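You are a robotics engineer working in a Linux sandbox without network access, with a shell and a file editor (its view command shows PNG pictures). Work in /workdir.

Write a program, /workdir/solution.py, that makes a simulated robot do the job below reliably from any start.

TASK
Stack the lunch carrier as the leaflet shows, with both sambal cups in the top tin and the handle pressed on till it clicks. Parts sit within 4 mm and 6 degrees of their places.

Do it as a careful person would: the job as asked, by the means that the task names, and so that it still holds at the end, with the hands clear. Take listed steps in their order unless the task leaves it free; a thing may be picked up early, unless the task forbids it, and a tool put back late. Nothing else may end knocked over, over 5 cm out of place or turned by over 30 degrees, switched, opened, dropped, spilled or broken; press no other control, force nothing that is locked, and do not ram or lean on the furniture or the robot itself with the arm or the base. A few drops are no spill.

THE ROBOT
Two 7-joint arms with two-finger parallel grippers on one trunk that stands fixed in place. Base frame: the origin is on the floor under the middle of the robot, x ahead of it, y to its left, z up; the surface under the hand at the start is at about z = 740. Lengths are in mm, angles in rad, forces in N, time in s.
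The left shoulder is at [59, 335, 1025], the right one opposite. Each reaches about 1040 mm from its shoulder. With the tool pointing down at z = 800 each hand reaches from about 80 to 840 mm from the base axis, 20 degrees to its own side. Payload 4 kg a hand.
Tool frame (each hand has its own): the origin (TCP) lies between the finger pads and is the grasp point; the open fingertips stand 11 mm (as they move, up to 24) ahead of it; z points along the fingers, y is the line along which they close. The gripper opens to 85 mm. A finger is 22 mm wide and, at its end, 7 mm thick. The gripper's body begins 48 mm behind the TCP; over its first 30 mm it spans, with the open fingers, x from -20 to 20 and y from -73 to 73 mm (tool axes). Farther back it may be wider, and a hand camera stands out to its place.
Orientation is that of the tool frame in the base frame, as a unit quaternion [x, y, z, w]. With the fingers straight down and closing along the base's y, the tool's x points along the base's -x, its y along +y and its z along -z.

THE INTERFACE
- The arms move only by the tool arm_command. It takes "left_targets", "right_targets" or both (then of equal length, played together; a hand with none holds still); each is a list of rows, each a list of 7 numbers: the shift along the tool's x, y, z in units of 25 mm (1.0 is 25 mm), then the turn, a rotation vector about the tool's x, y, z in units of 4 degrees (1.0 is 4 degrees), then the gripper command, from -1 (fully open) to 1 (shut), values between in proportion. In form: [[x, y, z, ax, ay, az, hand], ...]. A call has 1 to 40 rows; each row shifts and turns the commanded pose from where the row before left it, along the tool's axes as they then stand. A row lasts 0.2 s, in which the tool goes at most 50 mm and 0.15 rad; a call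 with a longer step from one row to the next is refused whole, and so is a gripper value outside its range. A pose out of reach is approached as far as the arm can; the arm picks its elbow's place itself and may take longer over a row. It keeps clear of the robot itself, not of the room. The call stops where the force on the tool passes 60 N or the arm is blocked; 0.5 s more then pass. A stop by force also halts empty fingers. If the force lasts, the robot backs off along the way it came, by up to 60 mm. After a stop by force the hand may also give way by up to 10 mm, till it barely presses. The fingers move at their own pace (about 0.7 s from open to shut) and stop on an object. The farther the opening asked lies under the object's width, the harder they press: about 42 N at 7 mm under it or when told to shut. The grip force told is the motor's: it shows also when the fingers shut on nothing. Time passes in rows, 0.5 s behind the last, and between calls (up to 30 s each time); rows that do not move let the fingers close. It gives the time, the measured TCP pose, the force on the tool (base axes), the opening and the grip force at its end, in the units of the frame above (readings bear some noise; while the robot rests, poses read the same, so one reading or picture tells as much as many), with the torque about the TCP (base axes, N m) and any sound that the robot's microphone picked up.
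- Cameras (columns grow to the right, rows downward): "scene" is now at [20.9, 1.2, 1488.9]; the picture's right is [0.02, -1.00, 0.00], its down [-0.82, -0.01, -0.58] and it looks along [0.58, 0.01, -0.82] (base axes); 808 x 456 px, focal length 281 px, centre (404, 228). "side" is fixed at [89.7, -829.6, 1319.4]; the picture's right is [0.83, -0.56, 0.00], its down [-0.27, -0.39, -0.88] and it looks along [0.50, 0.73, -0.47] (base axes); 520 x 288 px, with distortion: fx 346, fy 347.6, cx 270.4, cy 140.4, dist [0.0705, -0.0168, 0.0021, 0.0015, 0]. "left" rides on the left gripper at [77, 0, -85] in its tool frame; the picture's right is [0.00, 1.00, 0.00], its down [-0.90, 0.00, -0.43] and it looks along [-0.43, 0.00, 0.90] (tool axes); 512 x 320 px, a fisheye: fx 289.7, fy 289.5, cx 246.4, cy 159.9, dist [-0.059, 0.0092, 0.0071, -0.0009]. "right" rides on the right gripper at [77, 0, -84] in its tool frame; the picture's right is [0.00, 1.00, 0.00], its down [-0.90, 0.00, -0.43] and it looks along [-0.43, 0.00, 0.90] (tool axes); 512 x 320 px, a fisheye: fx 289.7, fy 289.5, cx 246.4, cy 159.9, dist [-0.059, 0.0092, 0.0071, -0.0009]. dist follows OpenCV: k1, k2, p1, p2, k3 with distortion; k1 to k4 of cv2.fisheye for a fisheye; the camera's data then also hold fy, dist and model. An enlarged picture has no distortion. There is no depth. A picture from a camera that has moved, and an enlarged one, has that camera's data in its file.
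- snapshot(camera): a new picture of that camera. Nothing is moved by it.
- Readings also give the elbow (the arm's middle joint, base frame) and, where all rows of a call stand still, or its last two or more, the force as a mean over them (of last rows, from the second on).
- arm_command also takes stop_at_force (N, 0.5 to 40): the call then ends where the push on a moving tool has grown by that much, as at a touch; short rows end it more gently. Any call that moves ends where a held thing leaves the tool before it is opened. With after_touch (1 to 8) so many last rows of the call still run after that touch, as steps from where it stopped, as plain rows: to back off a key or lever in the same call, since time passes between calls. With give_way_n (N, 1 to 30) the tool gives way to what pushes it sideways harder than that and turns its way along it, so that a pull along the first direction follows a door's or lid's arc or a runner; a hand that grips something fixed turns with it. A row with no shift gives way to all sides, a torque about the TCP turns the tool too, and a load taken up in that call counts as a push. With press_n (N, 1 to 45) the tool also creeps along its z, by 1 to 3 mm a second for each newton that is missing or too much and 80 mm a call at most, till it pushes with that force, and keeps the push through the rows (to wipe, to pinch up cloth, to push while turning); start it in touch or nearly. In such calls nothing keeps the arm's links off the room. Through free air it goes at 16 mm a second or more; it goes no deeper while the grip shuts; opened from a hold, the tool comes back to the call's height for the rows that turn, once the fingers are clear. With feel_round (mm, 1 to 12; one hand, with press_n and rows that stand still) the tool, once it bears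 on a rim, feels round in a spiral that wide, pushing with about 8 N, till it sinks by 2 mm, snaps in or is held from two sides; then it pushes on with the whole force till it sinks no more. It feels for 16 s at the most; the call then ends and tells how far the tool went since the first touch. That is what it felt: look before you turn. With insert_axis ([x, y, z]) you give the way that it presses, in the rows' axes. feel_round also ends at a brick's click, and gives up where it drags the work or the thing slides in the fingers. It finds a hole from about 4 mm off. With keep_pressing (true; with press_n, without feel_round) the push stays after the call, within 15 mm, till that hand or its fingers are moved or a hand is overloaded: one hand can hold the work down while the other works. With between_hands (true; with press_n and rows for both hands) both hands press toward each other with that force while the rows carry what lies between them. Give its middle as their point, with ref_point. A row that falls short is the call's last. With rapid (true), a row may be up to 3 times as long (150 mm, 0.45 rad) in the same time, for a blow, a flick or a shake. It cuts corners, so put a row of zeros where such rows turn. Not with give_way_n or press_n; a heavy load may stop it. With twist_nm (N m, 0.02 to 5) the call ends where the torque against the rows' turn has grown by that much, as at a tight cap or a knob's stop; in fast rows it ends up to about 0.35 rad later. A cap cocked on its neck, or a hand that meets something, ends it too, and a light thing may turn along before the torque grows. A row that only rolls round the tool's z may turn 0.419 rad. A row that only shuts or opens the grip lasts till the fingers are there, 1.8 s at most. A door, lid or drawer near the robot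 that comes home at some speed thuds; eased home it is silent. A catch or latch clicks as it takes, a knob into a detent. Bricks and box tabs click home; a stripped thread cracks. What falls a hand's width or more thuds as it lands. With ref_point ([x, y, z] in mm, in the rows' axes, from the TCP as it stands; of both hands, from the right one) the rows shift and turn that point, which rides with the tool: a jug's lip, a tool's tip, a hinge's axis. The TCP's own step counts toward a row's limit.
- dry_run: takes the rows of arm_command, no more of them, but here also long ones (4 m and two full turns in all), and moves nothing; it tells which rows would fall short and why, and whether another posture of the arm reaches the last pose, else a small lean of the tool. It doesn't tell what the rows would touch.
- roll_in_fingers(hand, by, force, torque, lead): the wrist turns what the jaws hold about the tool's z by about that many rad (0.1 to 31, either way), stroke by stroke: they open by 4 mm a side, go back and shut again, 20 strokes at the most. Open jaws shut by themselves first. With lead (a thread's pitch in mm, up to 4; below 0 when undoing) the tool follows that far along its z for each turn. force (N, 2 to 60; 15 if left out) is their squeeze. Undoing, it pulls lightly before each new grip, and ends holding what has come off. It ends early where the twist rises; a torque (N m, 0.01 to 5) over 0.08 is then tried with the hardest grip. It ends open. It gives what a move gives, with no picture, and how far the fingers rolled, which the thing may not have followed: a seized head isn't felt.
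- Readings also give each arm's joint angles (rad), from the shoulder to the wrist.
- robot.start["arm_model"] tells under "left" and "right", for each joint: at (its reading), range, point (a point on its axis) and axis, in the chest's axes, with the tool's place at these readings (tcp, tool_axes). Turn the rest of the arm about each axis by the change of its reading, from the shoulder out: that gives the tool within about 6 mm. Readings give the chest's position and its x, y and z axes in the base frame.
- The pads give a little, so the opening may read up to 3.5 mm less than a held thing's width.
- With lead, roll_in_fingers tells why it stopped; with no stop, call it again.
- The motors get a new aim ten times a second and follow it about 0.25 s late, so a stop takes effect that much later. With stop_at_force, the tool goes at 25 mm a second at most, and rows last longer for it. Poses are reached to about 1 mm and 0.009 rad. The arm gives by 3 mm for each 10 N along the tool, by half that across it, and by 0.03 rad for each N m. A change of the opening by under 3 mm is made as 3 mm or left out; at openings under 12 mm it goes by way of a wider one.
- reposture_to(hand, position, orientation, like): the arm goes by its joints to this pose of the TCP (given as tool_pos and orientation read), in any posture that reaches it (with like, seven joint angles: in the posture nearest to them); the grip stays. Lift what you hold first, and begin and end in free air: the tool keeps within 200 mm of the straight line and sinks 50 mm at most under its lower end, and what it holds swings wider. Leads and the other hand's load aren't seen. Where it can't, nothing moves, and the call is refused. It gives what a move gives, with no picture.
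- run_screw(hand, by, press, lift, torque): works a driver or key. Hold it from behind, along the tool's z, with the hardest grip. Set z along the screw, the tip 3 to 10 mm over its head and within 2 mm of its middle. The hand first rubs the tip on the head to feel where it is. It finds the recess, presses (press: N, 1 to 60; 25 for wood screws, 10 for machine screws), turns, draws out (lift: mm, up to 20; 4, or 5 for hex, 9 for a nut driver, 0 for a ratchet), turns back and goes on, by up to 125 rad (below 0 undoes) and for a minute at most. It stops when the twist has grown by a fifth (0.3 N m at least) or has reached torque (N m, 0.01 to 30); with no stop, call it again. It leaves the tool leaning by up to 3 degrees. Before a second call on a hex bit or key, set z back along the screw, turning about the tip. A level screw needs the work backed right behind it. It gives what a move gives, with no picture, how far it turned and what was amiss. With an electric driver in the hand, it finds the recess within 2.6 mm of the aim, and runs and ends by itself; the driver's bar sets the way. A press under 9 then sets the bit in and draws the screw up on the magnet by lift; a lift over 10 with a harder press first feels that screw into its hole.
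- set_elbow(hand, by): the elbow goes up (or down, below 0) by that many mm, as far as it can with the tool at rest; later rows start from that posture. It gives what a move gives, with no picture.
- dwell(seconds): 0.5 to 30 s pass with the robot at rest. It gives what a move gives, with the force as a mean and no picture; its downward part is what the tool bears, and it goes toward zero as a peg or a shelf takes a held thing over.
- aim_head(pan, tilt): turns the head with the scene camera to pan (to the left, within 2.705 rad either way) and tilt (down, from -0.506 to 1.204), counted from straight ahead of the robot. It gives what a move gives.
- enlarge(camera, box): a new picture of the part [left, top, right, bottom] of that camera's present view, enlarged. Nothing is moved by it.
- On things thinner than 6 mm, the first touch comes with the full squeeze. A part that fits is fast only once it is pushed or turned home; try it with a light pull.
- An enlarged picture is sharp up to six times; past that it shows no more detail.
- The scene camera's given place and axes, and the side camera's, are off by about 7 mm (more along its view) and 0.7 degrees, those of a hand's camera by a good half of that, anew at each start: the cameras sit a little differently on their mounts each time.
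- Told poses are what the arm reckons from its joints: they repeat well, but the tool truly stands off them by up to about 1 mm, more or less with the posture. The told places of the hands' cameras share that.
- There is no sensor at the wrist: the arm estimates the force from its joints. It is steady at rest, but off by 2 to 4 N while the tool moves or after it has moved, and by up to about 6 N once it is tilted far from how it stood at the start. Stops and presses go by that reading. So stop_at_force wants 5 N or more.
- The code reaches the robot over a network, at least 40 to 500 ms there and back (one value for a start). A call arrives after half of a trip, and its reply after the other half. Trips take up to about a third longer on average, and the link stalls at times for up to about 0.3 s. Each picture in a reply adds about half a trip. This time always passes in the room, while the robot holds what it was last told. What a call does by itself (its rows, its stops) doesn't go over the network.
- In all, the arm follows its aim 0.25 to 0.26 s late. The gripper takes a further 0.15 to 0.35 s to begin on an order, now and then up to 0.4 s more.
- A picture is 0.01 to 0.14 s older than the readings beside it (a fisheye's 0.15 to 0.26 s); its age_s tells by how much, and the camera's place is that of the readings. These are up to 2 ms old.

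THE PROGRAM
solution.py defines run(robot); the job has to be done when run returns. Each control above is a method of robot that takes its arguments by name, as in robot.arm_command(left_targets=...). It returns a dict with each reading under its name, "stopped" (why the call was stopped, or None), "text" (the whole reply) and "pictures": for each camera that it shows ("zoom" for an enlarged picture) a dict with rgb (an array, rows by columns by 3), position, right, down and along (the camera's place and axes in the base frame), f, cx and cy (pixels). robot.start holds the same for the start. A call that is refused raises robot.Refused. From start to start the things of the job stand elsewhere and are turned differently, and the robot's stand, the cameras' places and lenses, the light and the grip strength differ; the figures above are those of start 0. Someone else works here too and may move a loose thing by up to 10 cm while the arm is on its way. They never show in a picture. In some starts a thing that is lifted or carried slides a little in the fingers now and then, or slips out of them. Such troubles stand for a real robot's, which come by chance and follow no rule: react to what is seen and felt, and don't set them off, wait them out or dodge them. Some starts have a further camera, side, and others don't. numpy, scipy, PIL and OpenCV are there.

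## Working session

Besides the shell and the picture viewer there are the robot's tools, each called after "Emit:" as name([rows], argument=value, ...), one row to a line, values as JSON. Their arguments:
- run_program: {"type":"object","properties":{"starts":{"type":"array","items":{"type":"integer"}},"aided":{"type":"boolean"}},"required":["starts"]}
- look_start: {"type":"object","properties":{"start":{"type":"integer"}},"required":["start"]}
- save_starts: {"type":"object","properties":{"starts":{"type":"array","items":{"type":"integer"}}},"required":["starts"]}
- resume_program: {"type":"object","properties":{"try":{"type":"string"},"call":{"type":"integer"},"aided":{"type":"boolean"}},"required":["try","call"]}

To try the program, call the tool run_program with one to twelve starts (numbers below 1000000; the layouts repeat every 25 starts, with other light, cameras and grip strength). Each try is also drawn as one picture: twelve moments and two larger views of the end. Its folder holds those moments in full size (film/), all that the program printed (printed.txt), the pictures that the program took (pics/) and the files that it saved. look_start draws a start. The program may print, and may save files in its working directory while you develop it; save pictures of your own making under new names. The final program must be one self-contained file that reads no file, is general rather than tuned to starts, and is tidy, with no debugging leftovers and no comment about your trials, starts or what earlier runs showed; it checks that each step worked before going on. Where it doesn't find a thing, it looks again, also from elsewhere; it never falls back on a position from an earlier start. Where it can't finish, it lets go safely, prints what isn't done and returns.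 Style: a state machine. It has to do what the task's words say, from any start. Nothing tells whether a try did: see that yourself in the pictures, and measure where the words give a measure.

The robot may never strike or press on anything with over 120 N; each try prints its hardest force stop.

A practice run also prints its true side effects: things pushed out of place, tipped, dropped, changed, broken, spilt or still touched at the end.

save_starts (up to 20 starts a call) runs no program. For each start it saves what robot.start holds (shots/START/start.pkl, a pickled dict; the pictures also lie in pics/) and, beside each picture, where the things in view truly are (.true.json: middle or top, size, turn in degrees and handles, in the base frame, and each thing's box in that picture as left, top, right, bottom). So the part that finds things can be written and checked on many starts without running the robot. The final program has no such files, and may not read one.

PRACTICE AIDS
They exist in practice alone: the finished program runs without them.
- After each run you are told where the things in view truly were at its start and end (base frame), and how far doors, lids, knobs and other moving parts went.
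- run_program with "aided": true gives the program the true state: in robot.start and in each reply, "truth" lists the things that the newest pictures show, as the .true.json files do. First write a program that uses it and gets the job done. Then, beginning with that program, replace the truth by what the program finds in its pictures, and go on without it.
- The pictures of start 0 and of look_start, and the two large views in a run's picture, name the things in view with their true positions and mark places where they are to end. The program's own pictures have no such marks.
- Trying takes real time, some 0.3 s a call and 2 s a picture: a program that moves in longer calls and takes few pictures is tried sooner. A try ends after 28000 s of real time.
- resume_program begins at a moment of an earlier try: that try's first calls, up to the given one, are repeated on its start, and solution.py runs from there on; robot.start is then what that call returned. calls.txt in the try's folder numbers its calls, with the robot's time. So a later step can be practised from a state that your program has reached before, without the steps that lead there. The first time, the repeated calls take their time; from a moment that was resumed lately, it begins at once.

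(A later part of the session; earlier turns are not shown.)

View /workdir/runs/032_start1035/film.png

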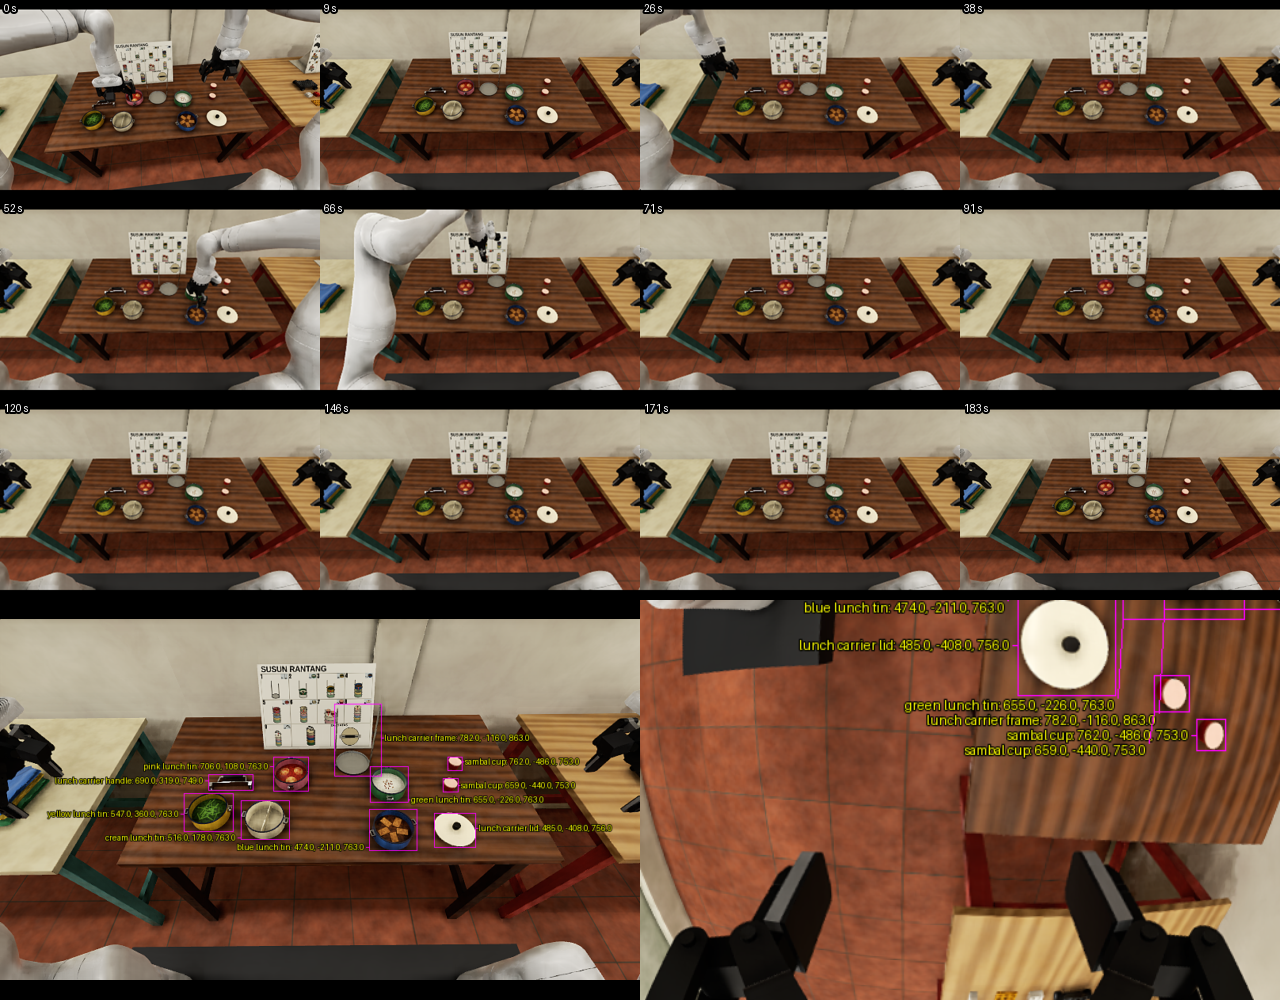

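```bash
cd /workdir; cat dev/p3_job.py
```

```text
# ---------------------------------------------------------------- the job

class Job:
    """The state machine. Each state is a method that returns the next state, or raises Setback."""

    PATIENCE = 8    # setbacks with one part before the job is given up
    # How far a part may sit off in the fingers, as for pose(); the pads fix it along the line on which they close.
    PLAY = {"tin": (18, 18, 18, 18, 18, 18), "cup": (18, 2, 18, 0, 18, 1.5), "lid": (18, 2, 18, 0, 18, 1.5),
            "handle": (18, 18, 3, 18, 1.5, 18)}

    def __init__(self, robot):
        self.link = Link(robot)
        self.hands = [Hand(self.link, "left"), Hand(self.link, "right")]
        self.world = World()
        self.scene = None                   # the scene camera's whole picture
        self.scene_correction = np.eye(4)
        self.landmarks = []                 # places as the scene camera told them, and as a hand measured them
        self.first_leaflet = set()
        self.anchor = None                  # the frame's pose when a hand last measured it
        self.frame_measured = False
        self.plan = None
        self.held = None                    # the pose of the held part in the tool's frame
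        self.lost_at = None                 # where the part in work was let go, or looked for in vain
        self.handled = None                 # the part that was in a hand last
        self.swept = False
        self.clicked = False
        self.setbacks = Counter()           # for each part
        self.picks = Counter()              # for each part
        self.tries = Counter()              # for each step of the present hold

    def run(self):
        state = self.begin
        while state:
            try:
                state = state()
            except Setback as setback:
                print(f"{self.name or 'end'}, {state.__name__}: {setback}")
                self.setbacks[self.name] += 1
                if state in (self.give_up, self.finish):
                    break
                self.frame_measured &= state not in (self.align, self.thread, self.seat)
                state = self.recover if self.setbacks[self.name] <= self.PATIENCE else self.give_up
        left = [name for name in ORDER if name not in self.world.stacked]
        print("Not done: " + ", ".join(left) if left else "The lunch carrier is stacked and its handle has clicked.")

    # ------------------------------------------------------------ what is in work

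    @property
    def name(self):
        """The part in work."""
        return next((name for name in ORDER if name not in self.world.stacked), None)

    @property
    def kind(self):
        return kind_of(self.name)

    @property
    def hand(self):
        return self.plan.hand

    @property
    def grasp(self):
        """The planned grasp, or the one that the picture showed."""
        return self.plan.grasp if self.held is None else self.plan.grasp._replace(tool=inverse(self.held))

    @property
    def part(self):
        """The pose of the held part."""
        return self.hand.pose @ self.held

    def loaded(self, hand):
        return self.held is not None and hand is self.hand

    def free_hands(self):
        """The hands that hold nothing, the one used last first."""
        hands = sorted(self.hands, key=lambda hand: not (self.plan and hand is self.hand))
        return [hand for hand in hands if not self.loaded(hand)]

    def unseen(self):
        world = self.world
        return set(ORDER) - set(world.loose) - set(world.stacked) | ({"frame"} if world.frame is None else set())

    def still_holds(self):
        return abs(self.hand.width - self.plan.grasp.width) < (2.3 if self.kind in ("tin", "cup") else 4)

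    # ------------------------------------------------------------ moving

    def way_to(self, hand, target, margin=0, tight=False):
        if self.loaded(hand):
            body = self.world.carried(self.name, self.grasp)
        else:
            body = gripper_outline(max(hand.opening, hand.width))
        return self.world.route(hand, hand.joints, hand.pose, target, body, self.world.obstacles(margin=margin), tight)

    def go(self, hand, target, wary=False):
        """Goes to the target over everything in the way; if wary, and able, also over where the frame may be moved."""
        for other in self.hands:
            if other is not hand and gap(other.pose, other.home)[0] > 30:
                self.park(other)
        way = (wary and self.way_to(hand, target, margin=100) or self.way_to(hand, target)
               or self.way_to(hand, target, tight=True))
        if not way:
            raise Setback(f"no way for the {hand.side} arm")
        hand.travel(way[0], 30 if self.loaded(hand) else 42)

    def park(self, hand):
        """Brings the hand out of the scene camera's view, and an empty hand's arm into its usual posture."""
        if self.loaded(hand):
            upright = pose(*hand.home[:3, 3], heading_of(hand.home), *vector(hand.pose)[4:])
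            way = self.way_to(hand, upright) or self.kind != "tin" and self.way_to(hand, hand.home)
            return hand.travel(way[0], 30) if way else self.rise(hand)
        if gap(hand.pose, hand.home)[0] > 10:
            way = self.way_to(hand, hand.home)
            hand.travel(way[0]) if way else self.rise(hand)
        if hand.home_joints is None:
            hand.home_joints = hand.joints
        if np.abs(hand.joints - hand.home_joints).max() > 0.7 or gap(hand.pose, hand.home)[0] > 30:
            # If this is refused, nothing moves, and the next moves are planned from the posture that the arm has.
            with suppress(Setback):
                self.link.call("reposture_to", hand=hand.side, position=hand.home[:3, 3].tolist(),
                               orientation=Rotation.from_matrix(hand.home[:3, :3]).as_quat().tolist(),
                               like=hand.home_joints.tolist())

    def rise(self, hand):
        """Goes up and toward the parking place, without turning, till the hand is well over everything."""
        start = hand.pose
        for share in (0, 0.25, 0.5, 0.75):
            target = start.copy()
            target[:3, 3] += share * (hand.home[:3, 3] - start[:3, 3])
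            target[2, 3] = max(start[2, 3], TABLE + POST_TOP + (170 if is_level(start) else 130))
            way = self.way_to(hand, target) or self.way_to(hand, target, tight=True)
            if way:
                return hand.travel(way[0], 30)
        raise Setback(f"no way up for the {hand.side} arm")

    def hover_over(self, hands, target, offset, headings, drawback=lambda eye: 0):
        """Brings one of the hands to where it looks down on the target; returns that hand."""
        for hand in hands:
            options = [self.world.vantage(hand, pose(heading=h, roll=180), target, offset) for h in headings]
            for T in sorted(options, key=lambda T: gap(hand.pose, T)[1] + drawback((T @ hand.mount)[:3, 3])):
                if hand.chain.awkwardness(T) < 0.9 and self.way_to(hand, T):
                    hand.opening = 85.0
                    self.go(hand, T)
                    return hand
        raise Setback("no hand can get a look at it")

    def put(self, target, speed=12.0):
        """Brings the held part to a pose in free air, and corrects what the arm misses."""
        for _ in range(3):
            self.hand.move(target @ inverse(self.held), speed)
            off = vector(inverse(target) @ self.part)
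            if np.all(np.abs(wrap(off)) < (0.4, 0.9, 1.5, 0.6, 1, 1)):
                break

    def lower(self, target, force, speed=5.0):
        """Lowers the held part till it touches; returns how far over the target it came to rest."""
        self.hand.feel(target @ inverse(self.held), force, speed)
        if not self.still_holds():
            raise Setback("it left the fingers")
        return self.part[2, 3] - target[2, 3]

    def let_go(self):
        """Opens the fingers and draws them clear of the part."""
        hand = self.hand
        self.lost_at, self.handled, self.held = hand.pose[:2, 3], self.name, None
        hand.grip(self.plan.grasp.release)
        hand.move(backed(hand.pose), 12)

    # ------------------------------------------------------------ seeing

    def note_parts(self, views, carrier):
        """Notes where the pictures show the loose parts and, if asked, the carrier; returns the names of those seen."""
        world, taken, seen = self.world, [], set()
        wanted = [name for name in ORDER if name not in world.stacked and (name != self.name or self.held is None)]
        rests = [(sort, resting(sort, 0, 0)) for sort in dict.fromkeys(name.split()[0] for name in wanted)]
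        if any(name in CUPS for name in wanted) and any(self.setbacks[name] for name in CUPS):
            rests += [("cup", resting("cup", 0, 0, 0, way)) for way in (ON_ITS_SIDE, UPSIDE_DOWN)]
        top, at = world.top()
        if carrier:
            rests.append((top, pose(z=TABLE + at[2, 3])))
        finds = [(quality, sort, T) for sort, rest in rests for view in views
                 for quality, T in find(view, sort, rest) if self.plausible(view, T, quality, sort == top)]
        for _, sort, T in sorted(finds, key=lambda found: -found[0]):
            names = [name for name in wanted + [top] if name.split()[0] == sort and name not in seen]
            radius = CUP_R if sort == "cup" else 20 if sort == "handle" else TIN_R
            if not names or any(np.linalg.norm(T[:2, 3] - at) < 0.8 * (radius + other) for at, other in taken):
                continue
            name = min(names, key=lambda name: gap(world.loose[name], T)[0] if name in world.loose else 1000)
            seen.add(name)
            taken.append((T[:2, 3], radius))
            if name == top:
                self.note_carrier(top, T)
            else:
                world.loose[name] = settled(name, T)
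                world.known_table.append(T[:2, 3])
        return seen

    def plausible(self, view, T, quality, is_carrier):
        """The carrier is never far from where it was measured, and nothing is seen through it or the leaflet."""
        if self.anchor is None:
            return True
        if is_carrier:
            return quality > 0.4 and np.linalg.norm(T[:2, 3] - self.anchor[:2, 3]) < 170
        world = self.world
        tops = [raised(world.frame @ world.top()[1], TIN_H), *filter(world.on_carrier, world.loose.values())]
        screens = [(*top[:2, 3], 40, top[2, 3] + 5) for top in tops] + sorted(world.leaflet)
        return world.lift(line(T, view.camera), np.zeros((1, 3)), screens, 0, -2).max() < 0

    def note_carrier(self, top, T):
        """Compares a rough sighting of the carrier's top part with the frame's pose so far."""
        old = self.world.frame
        heading = heading_of(old if top == "lid" else T)
        if (not self.frame_measured or np.linalg.norm(T[:2, 3] - old[:2, 3]) > 15
                or abs(wrap(heading - heading_of(old), 180)) > 15):
            self.world.frame, self.frame_measured = self.like_anchor(resting("frame", *T[:2, 3], heading)), False

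    def like_anchor(self, frame):
        """The frame's two ends are alike; this keeps which is which."""
        flipped = self.anchor is not None and abs(wrap(heading_of(frame) - heading_of(self.anchor))) > 90
        return frame @ pose(heading=180 * flipped)

    def fit_top(self, views, frame, spread, turn):
        """Finds the frame's pose by the carrier's top part."""
        top, at = self.world.top()
        spreads = spread, spread, 3 if top == "lid" else 1.2, turn * (top != "lid"), 0, 0
        found = fit(views, kind_of(top), frame @ at, spreads, riders=self.world.solids(inverse(at)))
        return found._replace(pose=settled("frame", found.pose @ inverse(at)))

    def carrier_in(self, view, within):
        """The frame's fit, if the picture shows the carrier standing that near to its last place; else None."""
        frame = self.world.frame
        found = best_fit((self.fit_top([view], frame, spread, 0) for spread in (4, 14)), 0.75)
        return found if found.support > 0.5 and gap(found.pose, frame)[0] < within else None

    def fit_tips(self, views, frame, spreads):
        """Refines the frame's pose by the tips of its uprights."""
        found = fit(views, "frame", frame, spreads, ["tips"], 1200, self.world.solids(np.eye(4)))
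        return found._replace(pose=settled("frame", found.pose))

    def view_carrier(self):
        """A picture of the carrier from above, if possible with neither upright seen end on."""
        frame = self.world.frame

        def end_on(eye):
            return 8 * max(0, 36 - abs(abs(apply(inverse(frame), eye)[0]) - POST_X))

        hand = self.hover_over(self.free_hands(), apply(frame, [0, 0, POST_TOP]), (28, 0, 72),
                               heading_of(frame) + np.arange(0, 360, 30), end_on)
        return hand.view(apply(frame, np.vstack([ring(80, POST_TOP), ring(70, 0)])))

    def measure_carrier(self, view):
        """Measures the frame, and how its top part sits in it; returns whether the picture shows both."""
        world, (name, at) = self.world, self.world.top()
        best = Fit(None, 0.5, [])
        for heading, spread, turn in [(0, 5, 3)] + [(heading, 20, 15) for heading in (0, 30, -30, 60, -60, 90)]:
            top = self.fit_top([view], world.frame @ pose(heading=heading), spread, turn)
            if 0.4 < top.support < 0.78:
                top = best_fit([top, self.fit_top([view], top.pose, 8, 7)])
            if top.support > ENOUGH[kind_of(name)] and not lacks_knob(view, name, top.pose @ at):
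                rough = turned(view, "frame", top.pose, "tips") if name == "lid" and spread == 20 else top.pose
                tips = top if world.tips_covered() else best_fit(
                    self.fit_tips([view], rough, (play, play, 1.5, play, 0, 0)) for play in (1.2, 3))
                if tips.support > best.support + 0.03:
                    best, top_pose = tips, top.pose @ at
                if best.support > (0.78 if spread < 20 else 0.68):
                    break
        if best.pose is None:
            return False
        world.frame = self.anchor = self.like_anchor(best.pose)
        self.frame_measured = True
        if name in world.stacked:
            sits = vector(inverse(world.frame) @ top_pose)
            world.stacked[name] = pose(*sits[:3], wrap(sits[3], 180))
        return True

    def fits_in_carrier(self, view, place):
        """Fits of the part in work: at its place, then askew or stuck over it. It can't be under its place."""
        kind, turns = self.kind, self.kind in ("tin", "handle")
        searches = [(0, (3, 3, 0.6 if kind == "cup" else 3, 3 * turns, 1, 1)), (7, (10, 10, 7, 8 * turns, 8, 8))]
        if kind == "tin":
            searches += [(rise, (6, 6, 5, 4, 12, 12)) for rise in np.arange(21, TABLE + HOVER[kind] - place[2, 3], 7)]
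        elif kind == "lid":
< truncated lines 285-414 >
...g_of(found.pose))

        def residuals(x):
            true = inverse(tin @ pose(x[6], x[7], 0, x[8]))
            offs = [wrap(vector(true @ told @ pose(*x[:6]) @ seen)) for told, seen in sights]
            return np.r_[(np.array(offs) / (0.4, 0.4, 0.7, 0.4, 0.6, 0.6)).ravel(), x[:6] / (3, 3, 6, 0.35, 0.35, 0.35)]

        solution = least_squares(residuals, np.zeros(9))
        if np.abs(solution.fun).max() > 6:
            raise Setback(f"the views of the {name} tin disagree")
        hand.correction, hand.calibrated = pose(*solution.x[:6]), True
        world.loose[name] = tin @ pose(*solution.x[6:8], 0, solution.x[8])
        self.landmarks.append((rough[:3, 3], world.loose[name][:3, 3]))
        return self.prepare

    def measure(self):
        """Measures the carrier; the first time, it also puts the scene camera right by what the hands measured."""
        rough, view = self.world.frame, self.view_carrier()
        if not self.measure_carrier(view):
            raise Setback("the carrier is not where it was last seen")
        strays = self.stray_cups(view)
        if strays and self.held is not None:
            self.plan, self.frame_measured = self.way_to_table(), False
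            return self.carry
        for name, T in strays.items():
            del self.world.stacked[name]
            self.world.loose[name] = T
        if not self.landmarks:
            return self.choose
        told, true = np.array(self.landmarks + [(rough[:3, 3], self.world.frame[:3, 3])]).transpose(1, 0, 2)
        camera = camera_pose(self.scene)

        def bearings(points, x):
            local = apply(inverse(camera @ pose(*x)), points)
            return local[:, :2] / local[:, 2:]

        def residuals(x):
            return np.r_[400 * (bearings(true, x) - bearings(told, np.zeros(6))).ravel(), x / (6, 6, 12, 0.7, 0.7, 0.7)]

        self.scene_correction = pose(*least_squares(residuals, np.zeros(6), loss="soft_l1").x)
        self.landmarks = []
        return self.survey

    # ------------------------------------------------------------ states: one part

    def choose(self):
        """Plans the next move of the part in work. A hold that has failed twice is given up for a new one."""
        world, name = self.world, self.name
        if self.held is not None:
            self.tries["carry"] += 1
            plan = self.tries["carry"] == 1 and world.plan_held(self.hand, name, self.grasp, world.ends(name))
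            self.plan = plan or self.way_to_table()
            return self.carry
        for hand in self.hands:
            self.park(hand)
        self.picks[name] += 1
        plan = self.picks[name] <= 2 * self.PATIENCE and world.next_move(self.hands, name)
        if not plan:
            raise Setback("no arm can bring it to the carrier")
        self.plan, self.tries = plan, Counter()
        world.note_attempt(name, plan)
        return self.look

    def way_to_table(self):
        sideways = self.kind == "cup" and self.plan.grasp.tool[2, 2] > -0.5
        for ends in self.world.free_spots(self.name, ON_ITS_SIDE if sideways else UPRIGHT):
            plan = self.world.plan_held(self.hand, self.name, self.grasp, ends, relay=True)
            if plan:
                return plan
        raise Setback("no free spot to set it down")

    def pick_pose(self):
        return self.world.loose[self.name] @ pose(heading=self.plan.turn) @ self.plan.grasp.tool

    def look(self):
        """Measures the part from afar, and once more from just over it."""
        hand, part = self.hand, self.world.loose[self.name]
        hand.opening = self.plan.grasp.opening
        self.go(hand, self.world.look_pose(hand, self.name, part, self.pick_pose()))
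        part = self.measure_part(part, 14)
        self.go(hand, backed(self.pick_pose()))
        self.measure_part(part, 4)
        return self.take

    def take(self):
        """Goes down, shuts the fingers, lifts the part a little and sees how it sits."""
        hand, pick = self.hand, self.pick_pose()
        hand.move(backed(pick), 12)
        if hand.feel(pick, 7) and gap(hand.pose, pick)[0] > 4:
            raise Setback("the fingers touched something on their way to it")
        hand.grip(self.plan.grasp.squeeze)
        if not self.still_holds():
            raise Setback(f"the fingers shut to {hand.width:.0f} mm")
        self.held = inverse(hand.pose) @ self.world.loose.pop(self.name) @ pose(heading=self.plan.turn)
        if self.kind == "tin" and self.world.on_carrier(self.part):
            return self.straighten
        hand.move(raised(hand.pose, 20), 8)
        self.measure_held([self.view_held()])
        return self.carry

    def straighten(self):
        """Frees a tin that is wedged on the carrier: levels it under a light push, then seats it or lifts it off."""
        hand, world = self.hand, self.world
        end = min(world.ends(self.name), key=lambda end: gap(end, self.part)[1])
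        hand.move(raised(hand.pose, -3), 2)
        lugs = apply(self.part, LUGS)
        level = pose(*lugs.mean(axis=0)[:2], max(lugs[:, 2].max() - LUG_BOTTOM, end[2, 3] + 6), heading_of(self.part))
        for _ in range(3):
            self.put(level, 4)
            self.measure_held([self.view_held()])
            if tilt_of(self.part) < 2:
                break
        if world.on_uprights(level):
            self.plan = self.plan._replace(end=end, relay=False)
            self.put(raised(end, level[2, 3] - end[2, 3]), 4)
            return self.seat
        self.put(world.hover(self.name, level, False), 5)
        view = self.view_held()
        view.solids.append((self.kind, self.part))
        if not self.carrier_in(view, 20):
            self.lower(level, 15)
            self.let_go()
            raise Setback("the frame comes up with it")
        return self.carry

    def carry(self):
        over = self.world.hover(self.name, self.plan.end, self.plan.relay)
        self.go(self.hand, over @ self.grasp.tool, wary=not self.plan.relay)
        if not self.still_holds():
            raise Setback("it left the fingers")
        return self.set_down if self.plan.relay else self.align

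    def set_down(self):
        """Sets the part on the table, to be taken anew."""
        with suppress(Setback):
            self.measure_held([self.view_held()])
        self.put(raised(self.plan.end, 25))
        if self.lower(raised(self.plan.end, -2), 6) > 8:
            raise Setback("it met something over the table")
        self.world.loose[self.name] = self.plan.end
        self.let_go()
        self.lost_at = None
        return self.survey

    def align(self):
        """Sees the held part and the carrier in the same pictures, and brings the part over its place."""
        hand, world = self.hand, self.world
        seat, threads = inverse(world.frame) @ self.plan.end, self.kind in ("tin", "handle")
        if self.kind == "lid":
            toward_camera = (hand.pose @ hand.mount)[:2, 3] - self.part[:2, 3]
            aside = pose(*toward_camera * -45 / np.linalg.norm(toward_camera)) @ hand.pose
            if hand.chain.follow(hand.joints, line(hand.pose, aside), tight=True):
                hand.move(aside, 12)
        views = [self.view_held([] if self.kind == "tin" else [apply(world.frame @ world.top()[1], ring(TIN_R, 0))])]
        if threads:
            tips = apply(world.frame, corners((-POST_X, POST_X), (0,), (POST_TOP,)))
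            tip = tips[np.argmax(apply(inverse(hand.pose), tips)[:, 0])]
            views.append(hand.view(tip + corners((-4, 4), (-4, 4), (-15, 45))))
        self.measure_held(views)
        for view in views:
            view.solids.append((self.kind, self.part))
        found = self.carrier_in(views[0], 5)
        if found and self.kind == "tin":
            found = self.fit_tips(views[1:], found.pose, (3, 3, 0, 0, 0, 0))
        elif found and self.kind == "handle":
            # From the side, a picture shows well only how far out a tip stands.
            found = self.fit_tips(views[1:], world.frame, (4, 0.7, 3, 0, 0, 0))
        if not found or found.support < 0.5:
            raise Setback("the carrier is not where it was last seen")
        world.frame = found.pose
        self.plan = self.plan._replace(end=world.frame @ seat)
        self.put(world.hover(self.name, self.plan.end, False))
        return self.thread if threads else self.seat

    def thread(self):
        """Lowers both slots or sockets over the tips of the uprights, and sees that they went in."""
        mouth = LUG_BOTTOM if self.kind == "tin" else SOCKET_END
        touching = raised(self.plan.end, TABLE + POST_TOP - mouth - self.plan.end[2, 3])
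        if self.kind == "tin" and self.lower(raised(touching, 12), 6) > 4:
            raise Setback("it met an upright with its bottom")
        self.put(raised(touching, 4), 5)
        before = self.held
        short = self.lower(raised(touching, -7), 6, 2.5)
        self.measure_held([self.view_held()])
        if short > 3 or max(gap(before, self.held)) > 2.5:
            self.hand.move(raised(self.hand.pose, 20), 8)
            self.tries["thread"] += 1
            if self.tries["thread"] % 3 == 0:
                raise Setback("it does not go over the uprights")
            self.put(self.world.hover(self.name, self.plan.end, False))
            return self.align
        self.held = before
        return self.seat

    def seat(self):
        """Lowers the part onto its place. If it stops short, it may have slid in the fingers and is measured anew."""
        end = self.plan.end
        if self.part[2, 3] > end[2, 3] + 20 and self.lower(raised(end, 10), 8) < 3:
            self.put(raised(end, 8), 5)
        short = self.lower(raised(end, -2.5), 7, 2.5) - 2.5
        if short > 4.5:
            self.measure_held([self.view_held()])
            self.hand.move(raised(self.hand.pose, 8), 5)
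            self.tries["seat"] += 1
            if self.tries["seat"] % 3 == 0:
                raise Setback(f"it sticks {short:.0f} mm over its place")
            self.put(raised(end, self.part[2, 3] - end[2, 3]), 5)
            return self.seat
        if short < -1.8 and self.lower(raised(end, -8), 7, 2) < 2:
            raise Setback("it finds nothing to rest on")
        if self.name == TINS[0]:
            return self.pull_nearer
        return self.press if self.kind == "handle" else self.release

    def pull_nearer(self):
        """Slides a frame that stands almost out of reach a little nearer, by the first tin."""
        frame = self.world.handier_frame(self.hands)
        if frame is not None:
            end = frame @ inverse(self.world.frame) @ self.plan.end
            if self.hand.chain.follow(self.hand.joints, line(self.hand.pose, end @ inverse(self.held))):
                self.hand.move(raised(end, 1) @ inverse(self.held), 4)
                self.plan = self.plan._replace(end=end)
                self.world.frame, self.frame_measured = frame, False
        return self.release

    def press(self):
        """Presses the handle down, harder each time, once more after it has clicked, and takes the load off again."""
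        hand, rest = self.hand, self.hand.pose
        self.link.heard, depth = "", 9
        for _ in range(9):
            last, pressed = "snap" in self.link.heard, raised(rest, -depth)
            if hand.send(hand.rows(line(rest, pressed), 3) + hand.still(3)):
                break
            force = hand.reading("contact_force")[2]
            if "snap" in self.link.heard:
                rest[2, 3] = min(rest[2, 3], hand.pose[2, 3] + 1)
            hand.send(hand.rows(line(pressed, rest), 3))
            if last or force > 50 or depth > 50:
                break
            depth *= 1 + 7 / max(force, 14)
        self.clicked = self.clicked or "snap" in self.link.heard
        return self.release

    def release(self):
        self.let_go()
        return self.inspect

    def inspect(self):
        """Looks at the carrier and sees whether the part in work sits in its place."""
        world, name, kind = self.world, self.name, self.kind
        world.loose.pop(name, None)
        world.stacked[name] = world.place(name)
        try:
            if kind == "handle" and is_level(self.hand.pose):
                view, seen = self.hand.view(apply(world.frame @ seat_of(name), outline_of(kind))), True
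            else:
                view = self.view_carrier()
                seen = self.measure_carrier(view)
        finally:
            del world.stacked[name]
        if not (seen or self.measure_carrier(view) or kind in ("tin", "lid")):
            self.frame_measured = False
            raise Setback("the carrier is not where it was last seen")
        view.solids += world.solids(world.frame)
        place = world.frame @ world.place(name)
        found = best_fit(self.fits_in_carrier(view, place), ENOUGH[kind] + 0.07)
        if not found or found.support < ENOUGH[kind] or lacks_knob(view, name, found.pose):
            print(f"{name}, inspect: it is not seen in the carrier")
            return self.sweep
        off, self.lost_at = inverse(place) @ found.pose, None
        # The handle is seen from its side, where distances show less well; once clicked, its sockets centre it.
        aside, lean = {"handle": (5.5, 4), "cup": (3.5, 10)}.get(kind, (3.5, 4))
        if np.linalg.norm(off[:2, 3]) > aside or off[2, 3] > 3.3 or tilt_of(off) > lean:
            world.loose[name] = found.pose
            raise Setback(f"it sits {np.linalg.norm(off[:3, 3]):.1f} mm and {tilt_of(off):.0f} degrees off its place")
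        if kind == "handle" and not self.clicked:
            world.loose[name] = found.pose
            raise Setback("it has not clicked")
        world.stacked[name] = world.place(name) @ pose(*off[:2, 3], 0, heading_of(off))
        return self.survey if self.name else self.finish

    # ------------------------------------------------------------ states: ending and setbacks

    def finish(self):
        for hand in self.hands:
            self.park(hand)
        return None

    def recover(self):
        """Opens fingers that have shut on nothing, and looks at everything anew."""
        if self.held is not None and self.still_holds():
            with suppress(Setback):
                self.measure_held([self.view_held()])
        elif self.plan and self.hand.opening == self.plan.grasp.squeeze:
            self.let_go()
            if self.world.on_carrier(self.hand.pose):
                return self.inspect
        return self.survey

    def give_up(self):
        """Sets down what is held and parks the hands."""
        if self.held is not None:
            if self.still_holds():
                self.plan = self.way_to_table()
                self.go(self.hand, self.world.hover(self.name, self.plan.end, True) @ self.grasp.tool)
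                self.lower(raised(self.plan.end, -2), 6)
            self.let_go()
        return self.finish


def run(robot):
    Job(robot).run()
```

```bash
cd /workdir && sed -n 283,418p dev/p3_job.py
```

```text
            searches += [(rise, (6, 6, 5, 4, 12, 12)) for rise in np.arange(21, TABLE + HOVER[kind] - place[2, 3], 7)]
        elif kind == "lid":
            searches.append((5, (30, 30, 5, 0, 10, 10)))
        for rise, spread in searches:
            found = fit([view], kind, raised(place, rise), spread)
            if found.pose[2, 3] > place[2, 3] - 6:
                yield found

    def stray_cups(self, view):
        """The poses of the cups that have slid from their places in the open top tin."""
        world, strays = self.world, {}
        for name in CUPS:
            if name in world.stacked and "lid" not in world.stacked:
                place = world.frame @ world.place(name)
                found = fit([view], "cup", place, (10, 14, 0.6, 0, 1, 1))
                if found.support > ENOUGH["cup"] and np.linalg.norm(found.pose[:2, 3] - place[:2, 3]) > 3.5:
                    strays[name] = found.pose
        return strays

    def measure_part(self, T, spread):
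        """Measures the loose part in work, which the hand looks at."""
        name, kind, world = self.name, self.kind, self.world
        view = self.hand.view(apply(T, outline_of(kind) * 1.1), world.solids(world.frame))
        if world.on_carrier(T):
            found = fit([view], kind, T, (spread, spread, 5, spread * (kind in ("tin", "handle")), 5, 5))
        else:
            found = fit([view], kind, T, sliding(kind, T, spread, 1 if kind == "handle" else 2, spread))
            found = found._replace(pose=settled(name, found.pose))
        if found.support < ENOUGH[kind] or lacks_knob(view, name, found.pose):
            self.lost_at = world.loose.pop(name)[:2, 3]
            raise Setback("it is not where it was last seen")
        world.loose[name] = found.pose
        return found.pose

    def view_held(self, more=()):
        """A picture of the held part, and of more points."""
        return self.hand.view(np.vstack([apply(self.part, outline_of(self.kind)), *more]))

    def measure_held(self, views):
        """Measures how the part sits in the fingers; the farther a fit has it moved, the better that fit has to be."""
        def weighed(spread):
            found = fit(views, self.kind, self.part, np.minimum(spread, self.PLAY[self.kind]))
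            return found._replace(support=found.support - max(0, sum(gap(found.pose, self.part)) - 6) / 130)

        best = best_fit(map(weighed, (2, 4, 10, 18)))
        if best.support < ENOUGH[self.kind]:
            raise Setback("it is not seen in the fingers")
        self.held = inverse(self.hand.pose) @ best.pose

    # ------------------------------------------------------------ states: finding the things

    def begin(self):
        self.link.call("aim_head", pan=0, tilt=0.9)
        return self.survey

    def survey(self):
        """Looks over both halves of the table with the scene camera."""
        world = self.world
        for hand in self.hands:
            self.park(hand)
        if self.scene is None:
            self.scene = self.link.call("snapshot", camera="scene")["pictures"]["scene"]
        whole = View(self.scene)
        halves = [corners((280, 1000), (-130 * sign, 740 * sign), (TABLE, TABLE + 50)) for sign in (1, -1)]
        views = [View(self.link.enlarge("scene", self.scene, whole.project(half)), self.scene_correction)
                 for half in halves]
        if len(world.stacked) < 3:
            leaflet = find_leaflet(views[0]) | find_leaflet(views[1])
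            world.leaflet = self.first_leaflet | leaflet
            if self.frame_measured and not self.first_leaflet:
                self.first_leaflet = leaflet
        self.note_parts(views, carrier=True)
        if world.frame is None or not self.swept and self.unseen():
            return self.sweep
        self.swept = True
        if self.held is None and self.name not in world.loose:
            return self.inspect if self.handled == self.name else self.sweep
        if self.held is None and self.lost_at is not None:
            if np.linalg.norm(world.loose[self.name][:2, 3] - self.lost_at) < 10:
                return self.sweep
        return self.prepare

    def sweep(self):
        """Looks over the table with the hands' cameras, from where the part in work was lost outward."""
        world, start = self.world, (500, 0) if self.lost_at is None else self.lost_at
        spots = corners((500, 740), (-470, -150, 150, 470), (TABLE,))
        missing, self.swept = self.unseen() | {self.name}, True
        for spot in sorted(spots, key=lambda spot: np.linalg.norm(spot[:2] - start)):
            hands = sorted(self.hands, key=lambda hand: -hand.sign * spot[1])
            try:
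                hand = self.hover_over(hands, spot, (-20, 0, 310), range(0, 360, 45))
            except Setback:
                continue
            missing -= self.note_parts([hand.view(apply(pose(*spot), ring(330, 0)))], carrier="frame" in missing)
            if not missing:
                break
        if world.frame is None or self.name not in world.loose:
            raise Setback(f"the {'part' if self.name in missing else 'frame'} is not to be seen on the table")
        return self.prepare

    def prepare(self):
        self.lost_at = None
        if not all(hand.calibrated for hand in self.hands):
            return self.calibrate
        # A part that lies askew on the carrier hides it, and is taken off first.
        hidden = self.name in self.world.loose and self.world.on_carrier(self.world.loose[self.name])
        return self.choose if self.frame_measured or hidden else self.measure

    def calibrate(self):
        """Finds how a hand's camera truly sits, from three views of a tin that stands on the table."""
        hand, world = next(hand for hand in self.hands if not hand.calibrated), self.world

        def bother(name):
            at = world.loose[name][:2, 3]
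            crowding = max(0, 260 - np.linalg.norm(at - world.frame[:2, 3]))
            return np.linalg.norm(at - (500, 300 * hand.sign)) + 2 * crowding

        tins = sorted((name for name in TINS if name in world.loose), key=bother)
        name = tins[self.setbacks[self.name] // 2 % len(tins)]
        rough = tin = world.loose[name]
        away = tin[:3, 3] - hand.chain.shoulder
        sights = []
        for turn, offset in ((-90, (40, 0, 140)), (0, (30, 0, 250)), (90, (40, 0, 140))):
            heading = np.degrees(np.arctan2(away[1], away[0])) + turn * hand.sign
            self.hover_over([hand], tin[:3, 3], offset, [heading])
            view = hand.view(apply(tin, ring(90, 0)))
            found = fit([view], "tin", tin, (20 if sights else 36, 20 if sights else 36, 21, 10, 1, 1), count=4000)
            found = fit([view], "tin", found.pose, (2, 2, 4, 2, 3, 3))
            if found.support < SURE - 0.07:
                raise Setback(f"the {name} tin is not where it was last seen")
            sights.append((view.told, inverse(view.camera) @ found.pose))
            tin = resting(name, *found.pose[:2, 3], heading_of(found.pose))

        def residuals(x):
            true = inverse(tin @ pose(x[6], x[7], 0, x[8]))
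            offs = [wrap(vector(true @ told @ pose(*x[:6]) @ seen)) for told, seen in sights]
```

```bash
cd /workdir && wc -l dev/p*.py && cat dev/p0_head.py
```

```text
  158 dev/p0_head.py
  553 dev/p1_motion.py
  447 dev/p2_vision.py
  725 dev/p3_job.py
 1883 total
"""Stacks a five-tin lunch carrier: the tins, two sambal cups, the lid and the handle.

Lengths are in mm and angles in degrees, except joint angles. A pose is a 4 x 4 matrix.
A part's own frame has z up and x along the line between its lugs, sockets or uprights.
"""
import itertools
from collections import Counter, namedtuple
from contextlib import suppress

import cv2
import numpy as np
from scipy.ndimage import map_coordinates, maximum_filter
from scipy.optimize import least_squares
from scipy.spatial import Delaunay
from scipy.spatial.transform import Rotation

TABLE = 740.0
TINS = ("green", "yellow", "blue", "pink", "cream")
CUPS = ("cup 1", "cup 2")
ORDER = TINS + CUPS + ("lid", "handle")
UPRIGHT, ON_ITS_SIDE, UPSIDE_DOWN = range(3)

# The parts. Origins: frame, middle of the foot; tin, middle of the rim; cup, middle of
# the cap; lid, middle of the plate's top; handle, middle of the black grip.
POST_X, POST_HALF, POST_TOP, BASE_R, BASE_TOP = 68.0, 1.05, 247.0, 62.0, 7.0
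TIN_R, TIN_INNER, TIN_H, TIN_PITCH, TIN_FLOOR = 60.0, 56.5, 46.0, 42.0, 7.0
FIRST_RIM = 50.0
LUG_TOP, LUG_BOTTOM, LUG_END = -8.0, -16.0, 73.5
CUP_R, CUP_H, CUP_X = 22.0, 27.0, 29.0
LID_R, LID_H, LID_PLATE, KNOB_R, KNOB_H = 61.0, 8.0, 2.0, 11.0, 24.0
GRIP_R, GRIP_HALF, BAR_UNDER, SOCKET_END = 8.0, 35.0, -40.0, -56.0


class Setback(Exception):
    """A step did not work out; the message says what was seen or felt."""


# ---------------------------------------------------------------- geometry

def pose(x=0.0, y=0.0, z=0.0, heading=0.0, lean=0.0, roll=0.0):
    return poses(np.array([[x, y, z, heading, lean, roll]], float))[0]


def poses(vectors):
    result = np.tile(np.eye(4), (len(vectors), 1, 1))
    result[:, :3, :3] = Rotation.from_euler("ZYX", vectors[:, 3:], degrees=True).as_matrix()
    result[:, :3, 3] = vectors[:, :3]
    return result


def vector(T):
    """The arguments of pose() that give T, with the roll between 0 and 360."""
    angles = Rotation.from_matrix(T[:3, :3]).as_euler("ZYX", degrees=True)
    return np.r_[T[:3, 3], angles[:2], angles[2] % 360]


def apply(T, points):
    return np.asarray(points, float) @ T[:3, :3].T + T[:3, 3]


def inverse(T):
    return np.linalg.inv(T)


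def raised(T, dz):
    return pose(z=dz) @ T


def wrap(angle, period=360.0):
    return (angle + period / 2) % period - period / 2


def heading_of(T):
    return np.degrees(np.arctan2(T[1, 0], T[0, 0]))


def tilt_of(T):
    return np.degrees(np.arccos(np.clip(T[2, 2], -1, 1)))


def gap(A, B):
    """Distance and angle between two poses."""
    turn = Rotation.from_matrix(A[:3, :3].T @ B[:3, :3]).magnitude()
    return np.linalg.norm(A[:3, 3] - B[:3, 3]), np.degrees(turn)


def between(A, B, shares):
    """Poses at these shares of the straight way from A to B."""
    t = np.array(shares, float)[:, None]
    turn = Rotation.from_matrix(A[:3, :3].T @ B[:3, :3]).as_rotvec()
    result = np.tile(np.eye(4), (len(t), 1, 1))
    result[:, :3, :3] = A[:3, :3] @ Rotation.from_rotvec(t * turn).as_matrix()
    result[:, :3, 3] = A[:3, 3] + t * (B[:3, 3] - A[:3, 3])
    return result


def line(A, B):
    distance, angle = gap(A, B)
    return between(A, B, np.linspace(0, 1, 2 + int(max(distance / 35, angle / 10))))


def ring(radius, z, count=12):
    a = np.linspace(0, 2 * np.pi, count, endpoint=False)
    return np.c_[radius * np.cos(a), radius * np.sin(a), np.full(count, float(z))]


def corners(xs, ys, zs):
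    return np.array(list(itertools.product(xs, ys, zs)), float)


def kind_of(name):
    return "tin" if name in TINS else name.split()[0]


def is_level(T):
    return abs(T[2, 2]) < 0.5


def resting(name, x, y, heading=0.0, way=UPRIGHT):
    """The pose of a part that rests on the table. The handle always lies; a cup that has fallen may rest any way."""
    kind = kind_of(name)
    if kind == "handle":
        return pose(x, y, TABLE + GRIP_R, heading, 0, 93)
    if way == ON_ITS_SIDE:
        return pose(x, y, TABLE + CUP_R + 0.6, heading, 83)
    if way == UPSIDE_DOWN:
        return pose(x, y, TABLE - 0.6, heading, 0, 180)
    return pose(x, y, TABLE + {"frame": 0, "tin": TIN_H, "cup": CUP_H, "lid": LID_H}[kind], heading)


def way_of(T):
    return round(tilt_of(T) / 90)


def settled(name, T):
    """The pose at rest on the table that is nearest to T."""
    rolls = kind_of(name) == "cup" and is_level(T)
    return resting(name, *T[:2, 3], heading_of(T @ pose(lean=-90 * rolls)), way_of(T))


def sliding(kind, T, shift, rise, turn):
    """Amounts, as for pose() in a part's own axes, by which it may slide, rise and turn on the table."""
    up = np.argmax(np.abs(T[2, :3]))
    amounts = np.r_[np.full(3, float(shift)), np.zeros(3)]
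    amounts[up], amounts[5 - up] = rise, turn * (kind == "tin" or is_level(T))
    return amounts


def seat_of(name):
    """A part's place in the finished carrier, in the frame's axes."""
    top = FIRST_RIM + TIN_PITCH * (len(TINS) - 1)
    if name in TINS:
        return pose(z=FIRST_RIM + TIN_PITCH * TINS.index(name))
    if name == "lid":
        return pose(z=top + LID_PLATE)
    if name == "handle":
        return pose(z=POST_TOP - BAR_UNDER)
    return pose(CUP_X if name == "cup 1" else -CUP_X, 0, top - TIN_H + TIN_FLOOR + CUP_H)
```

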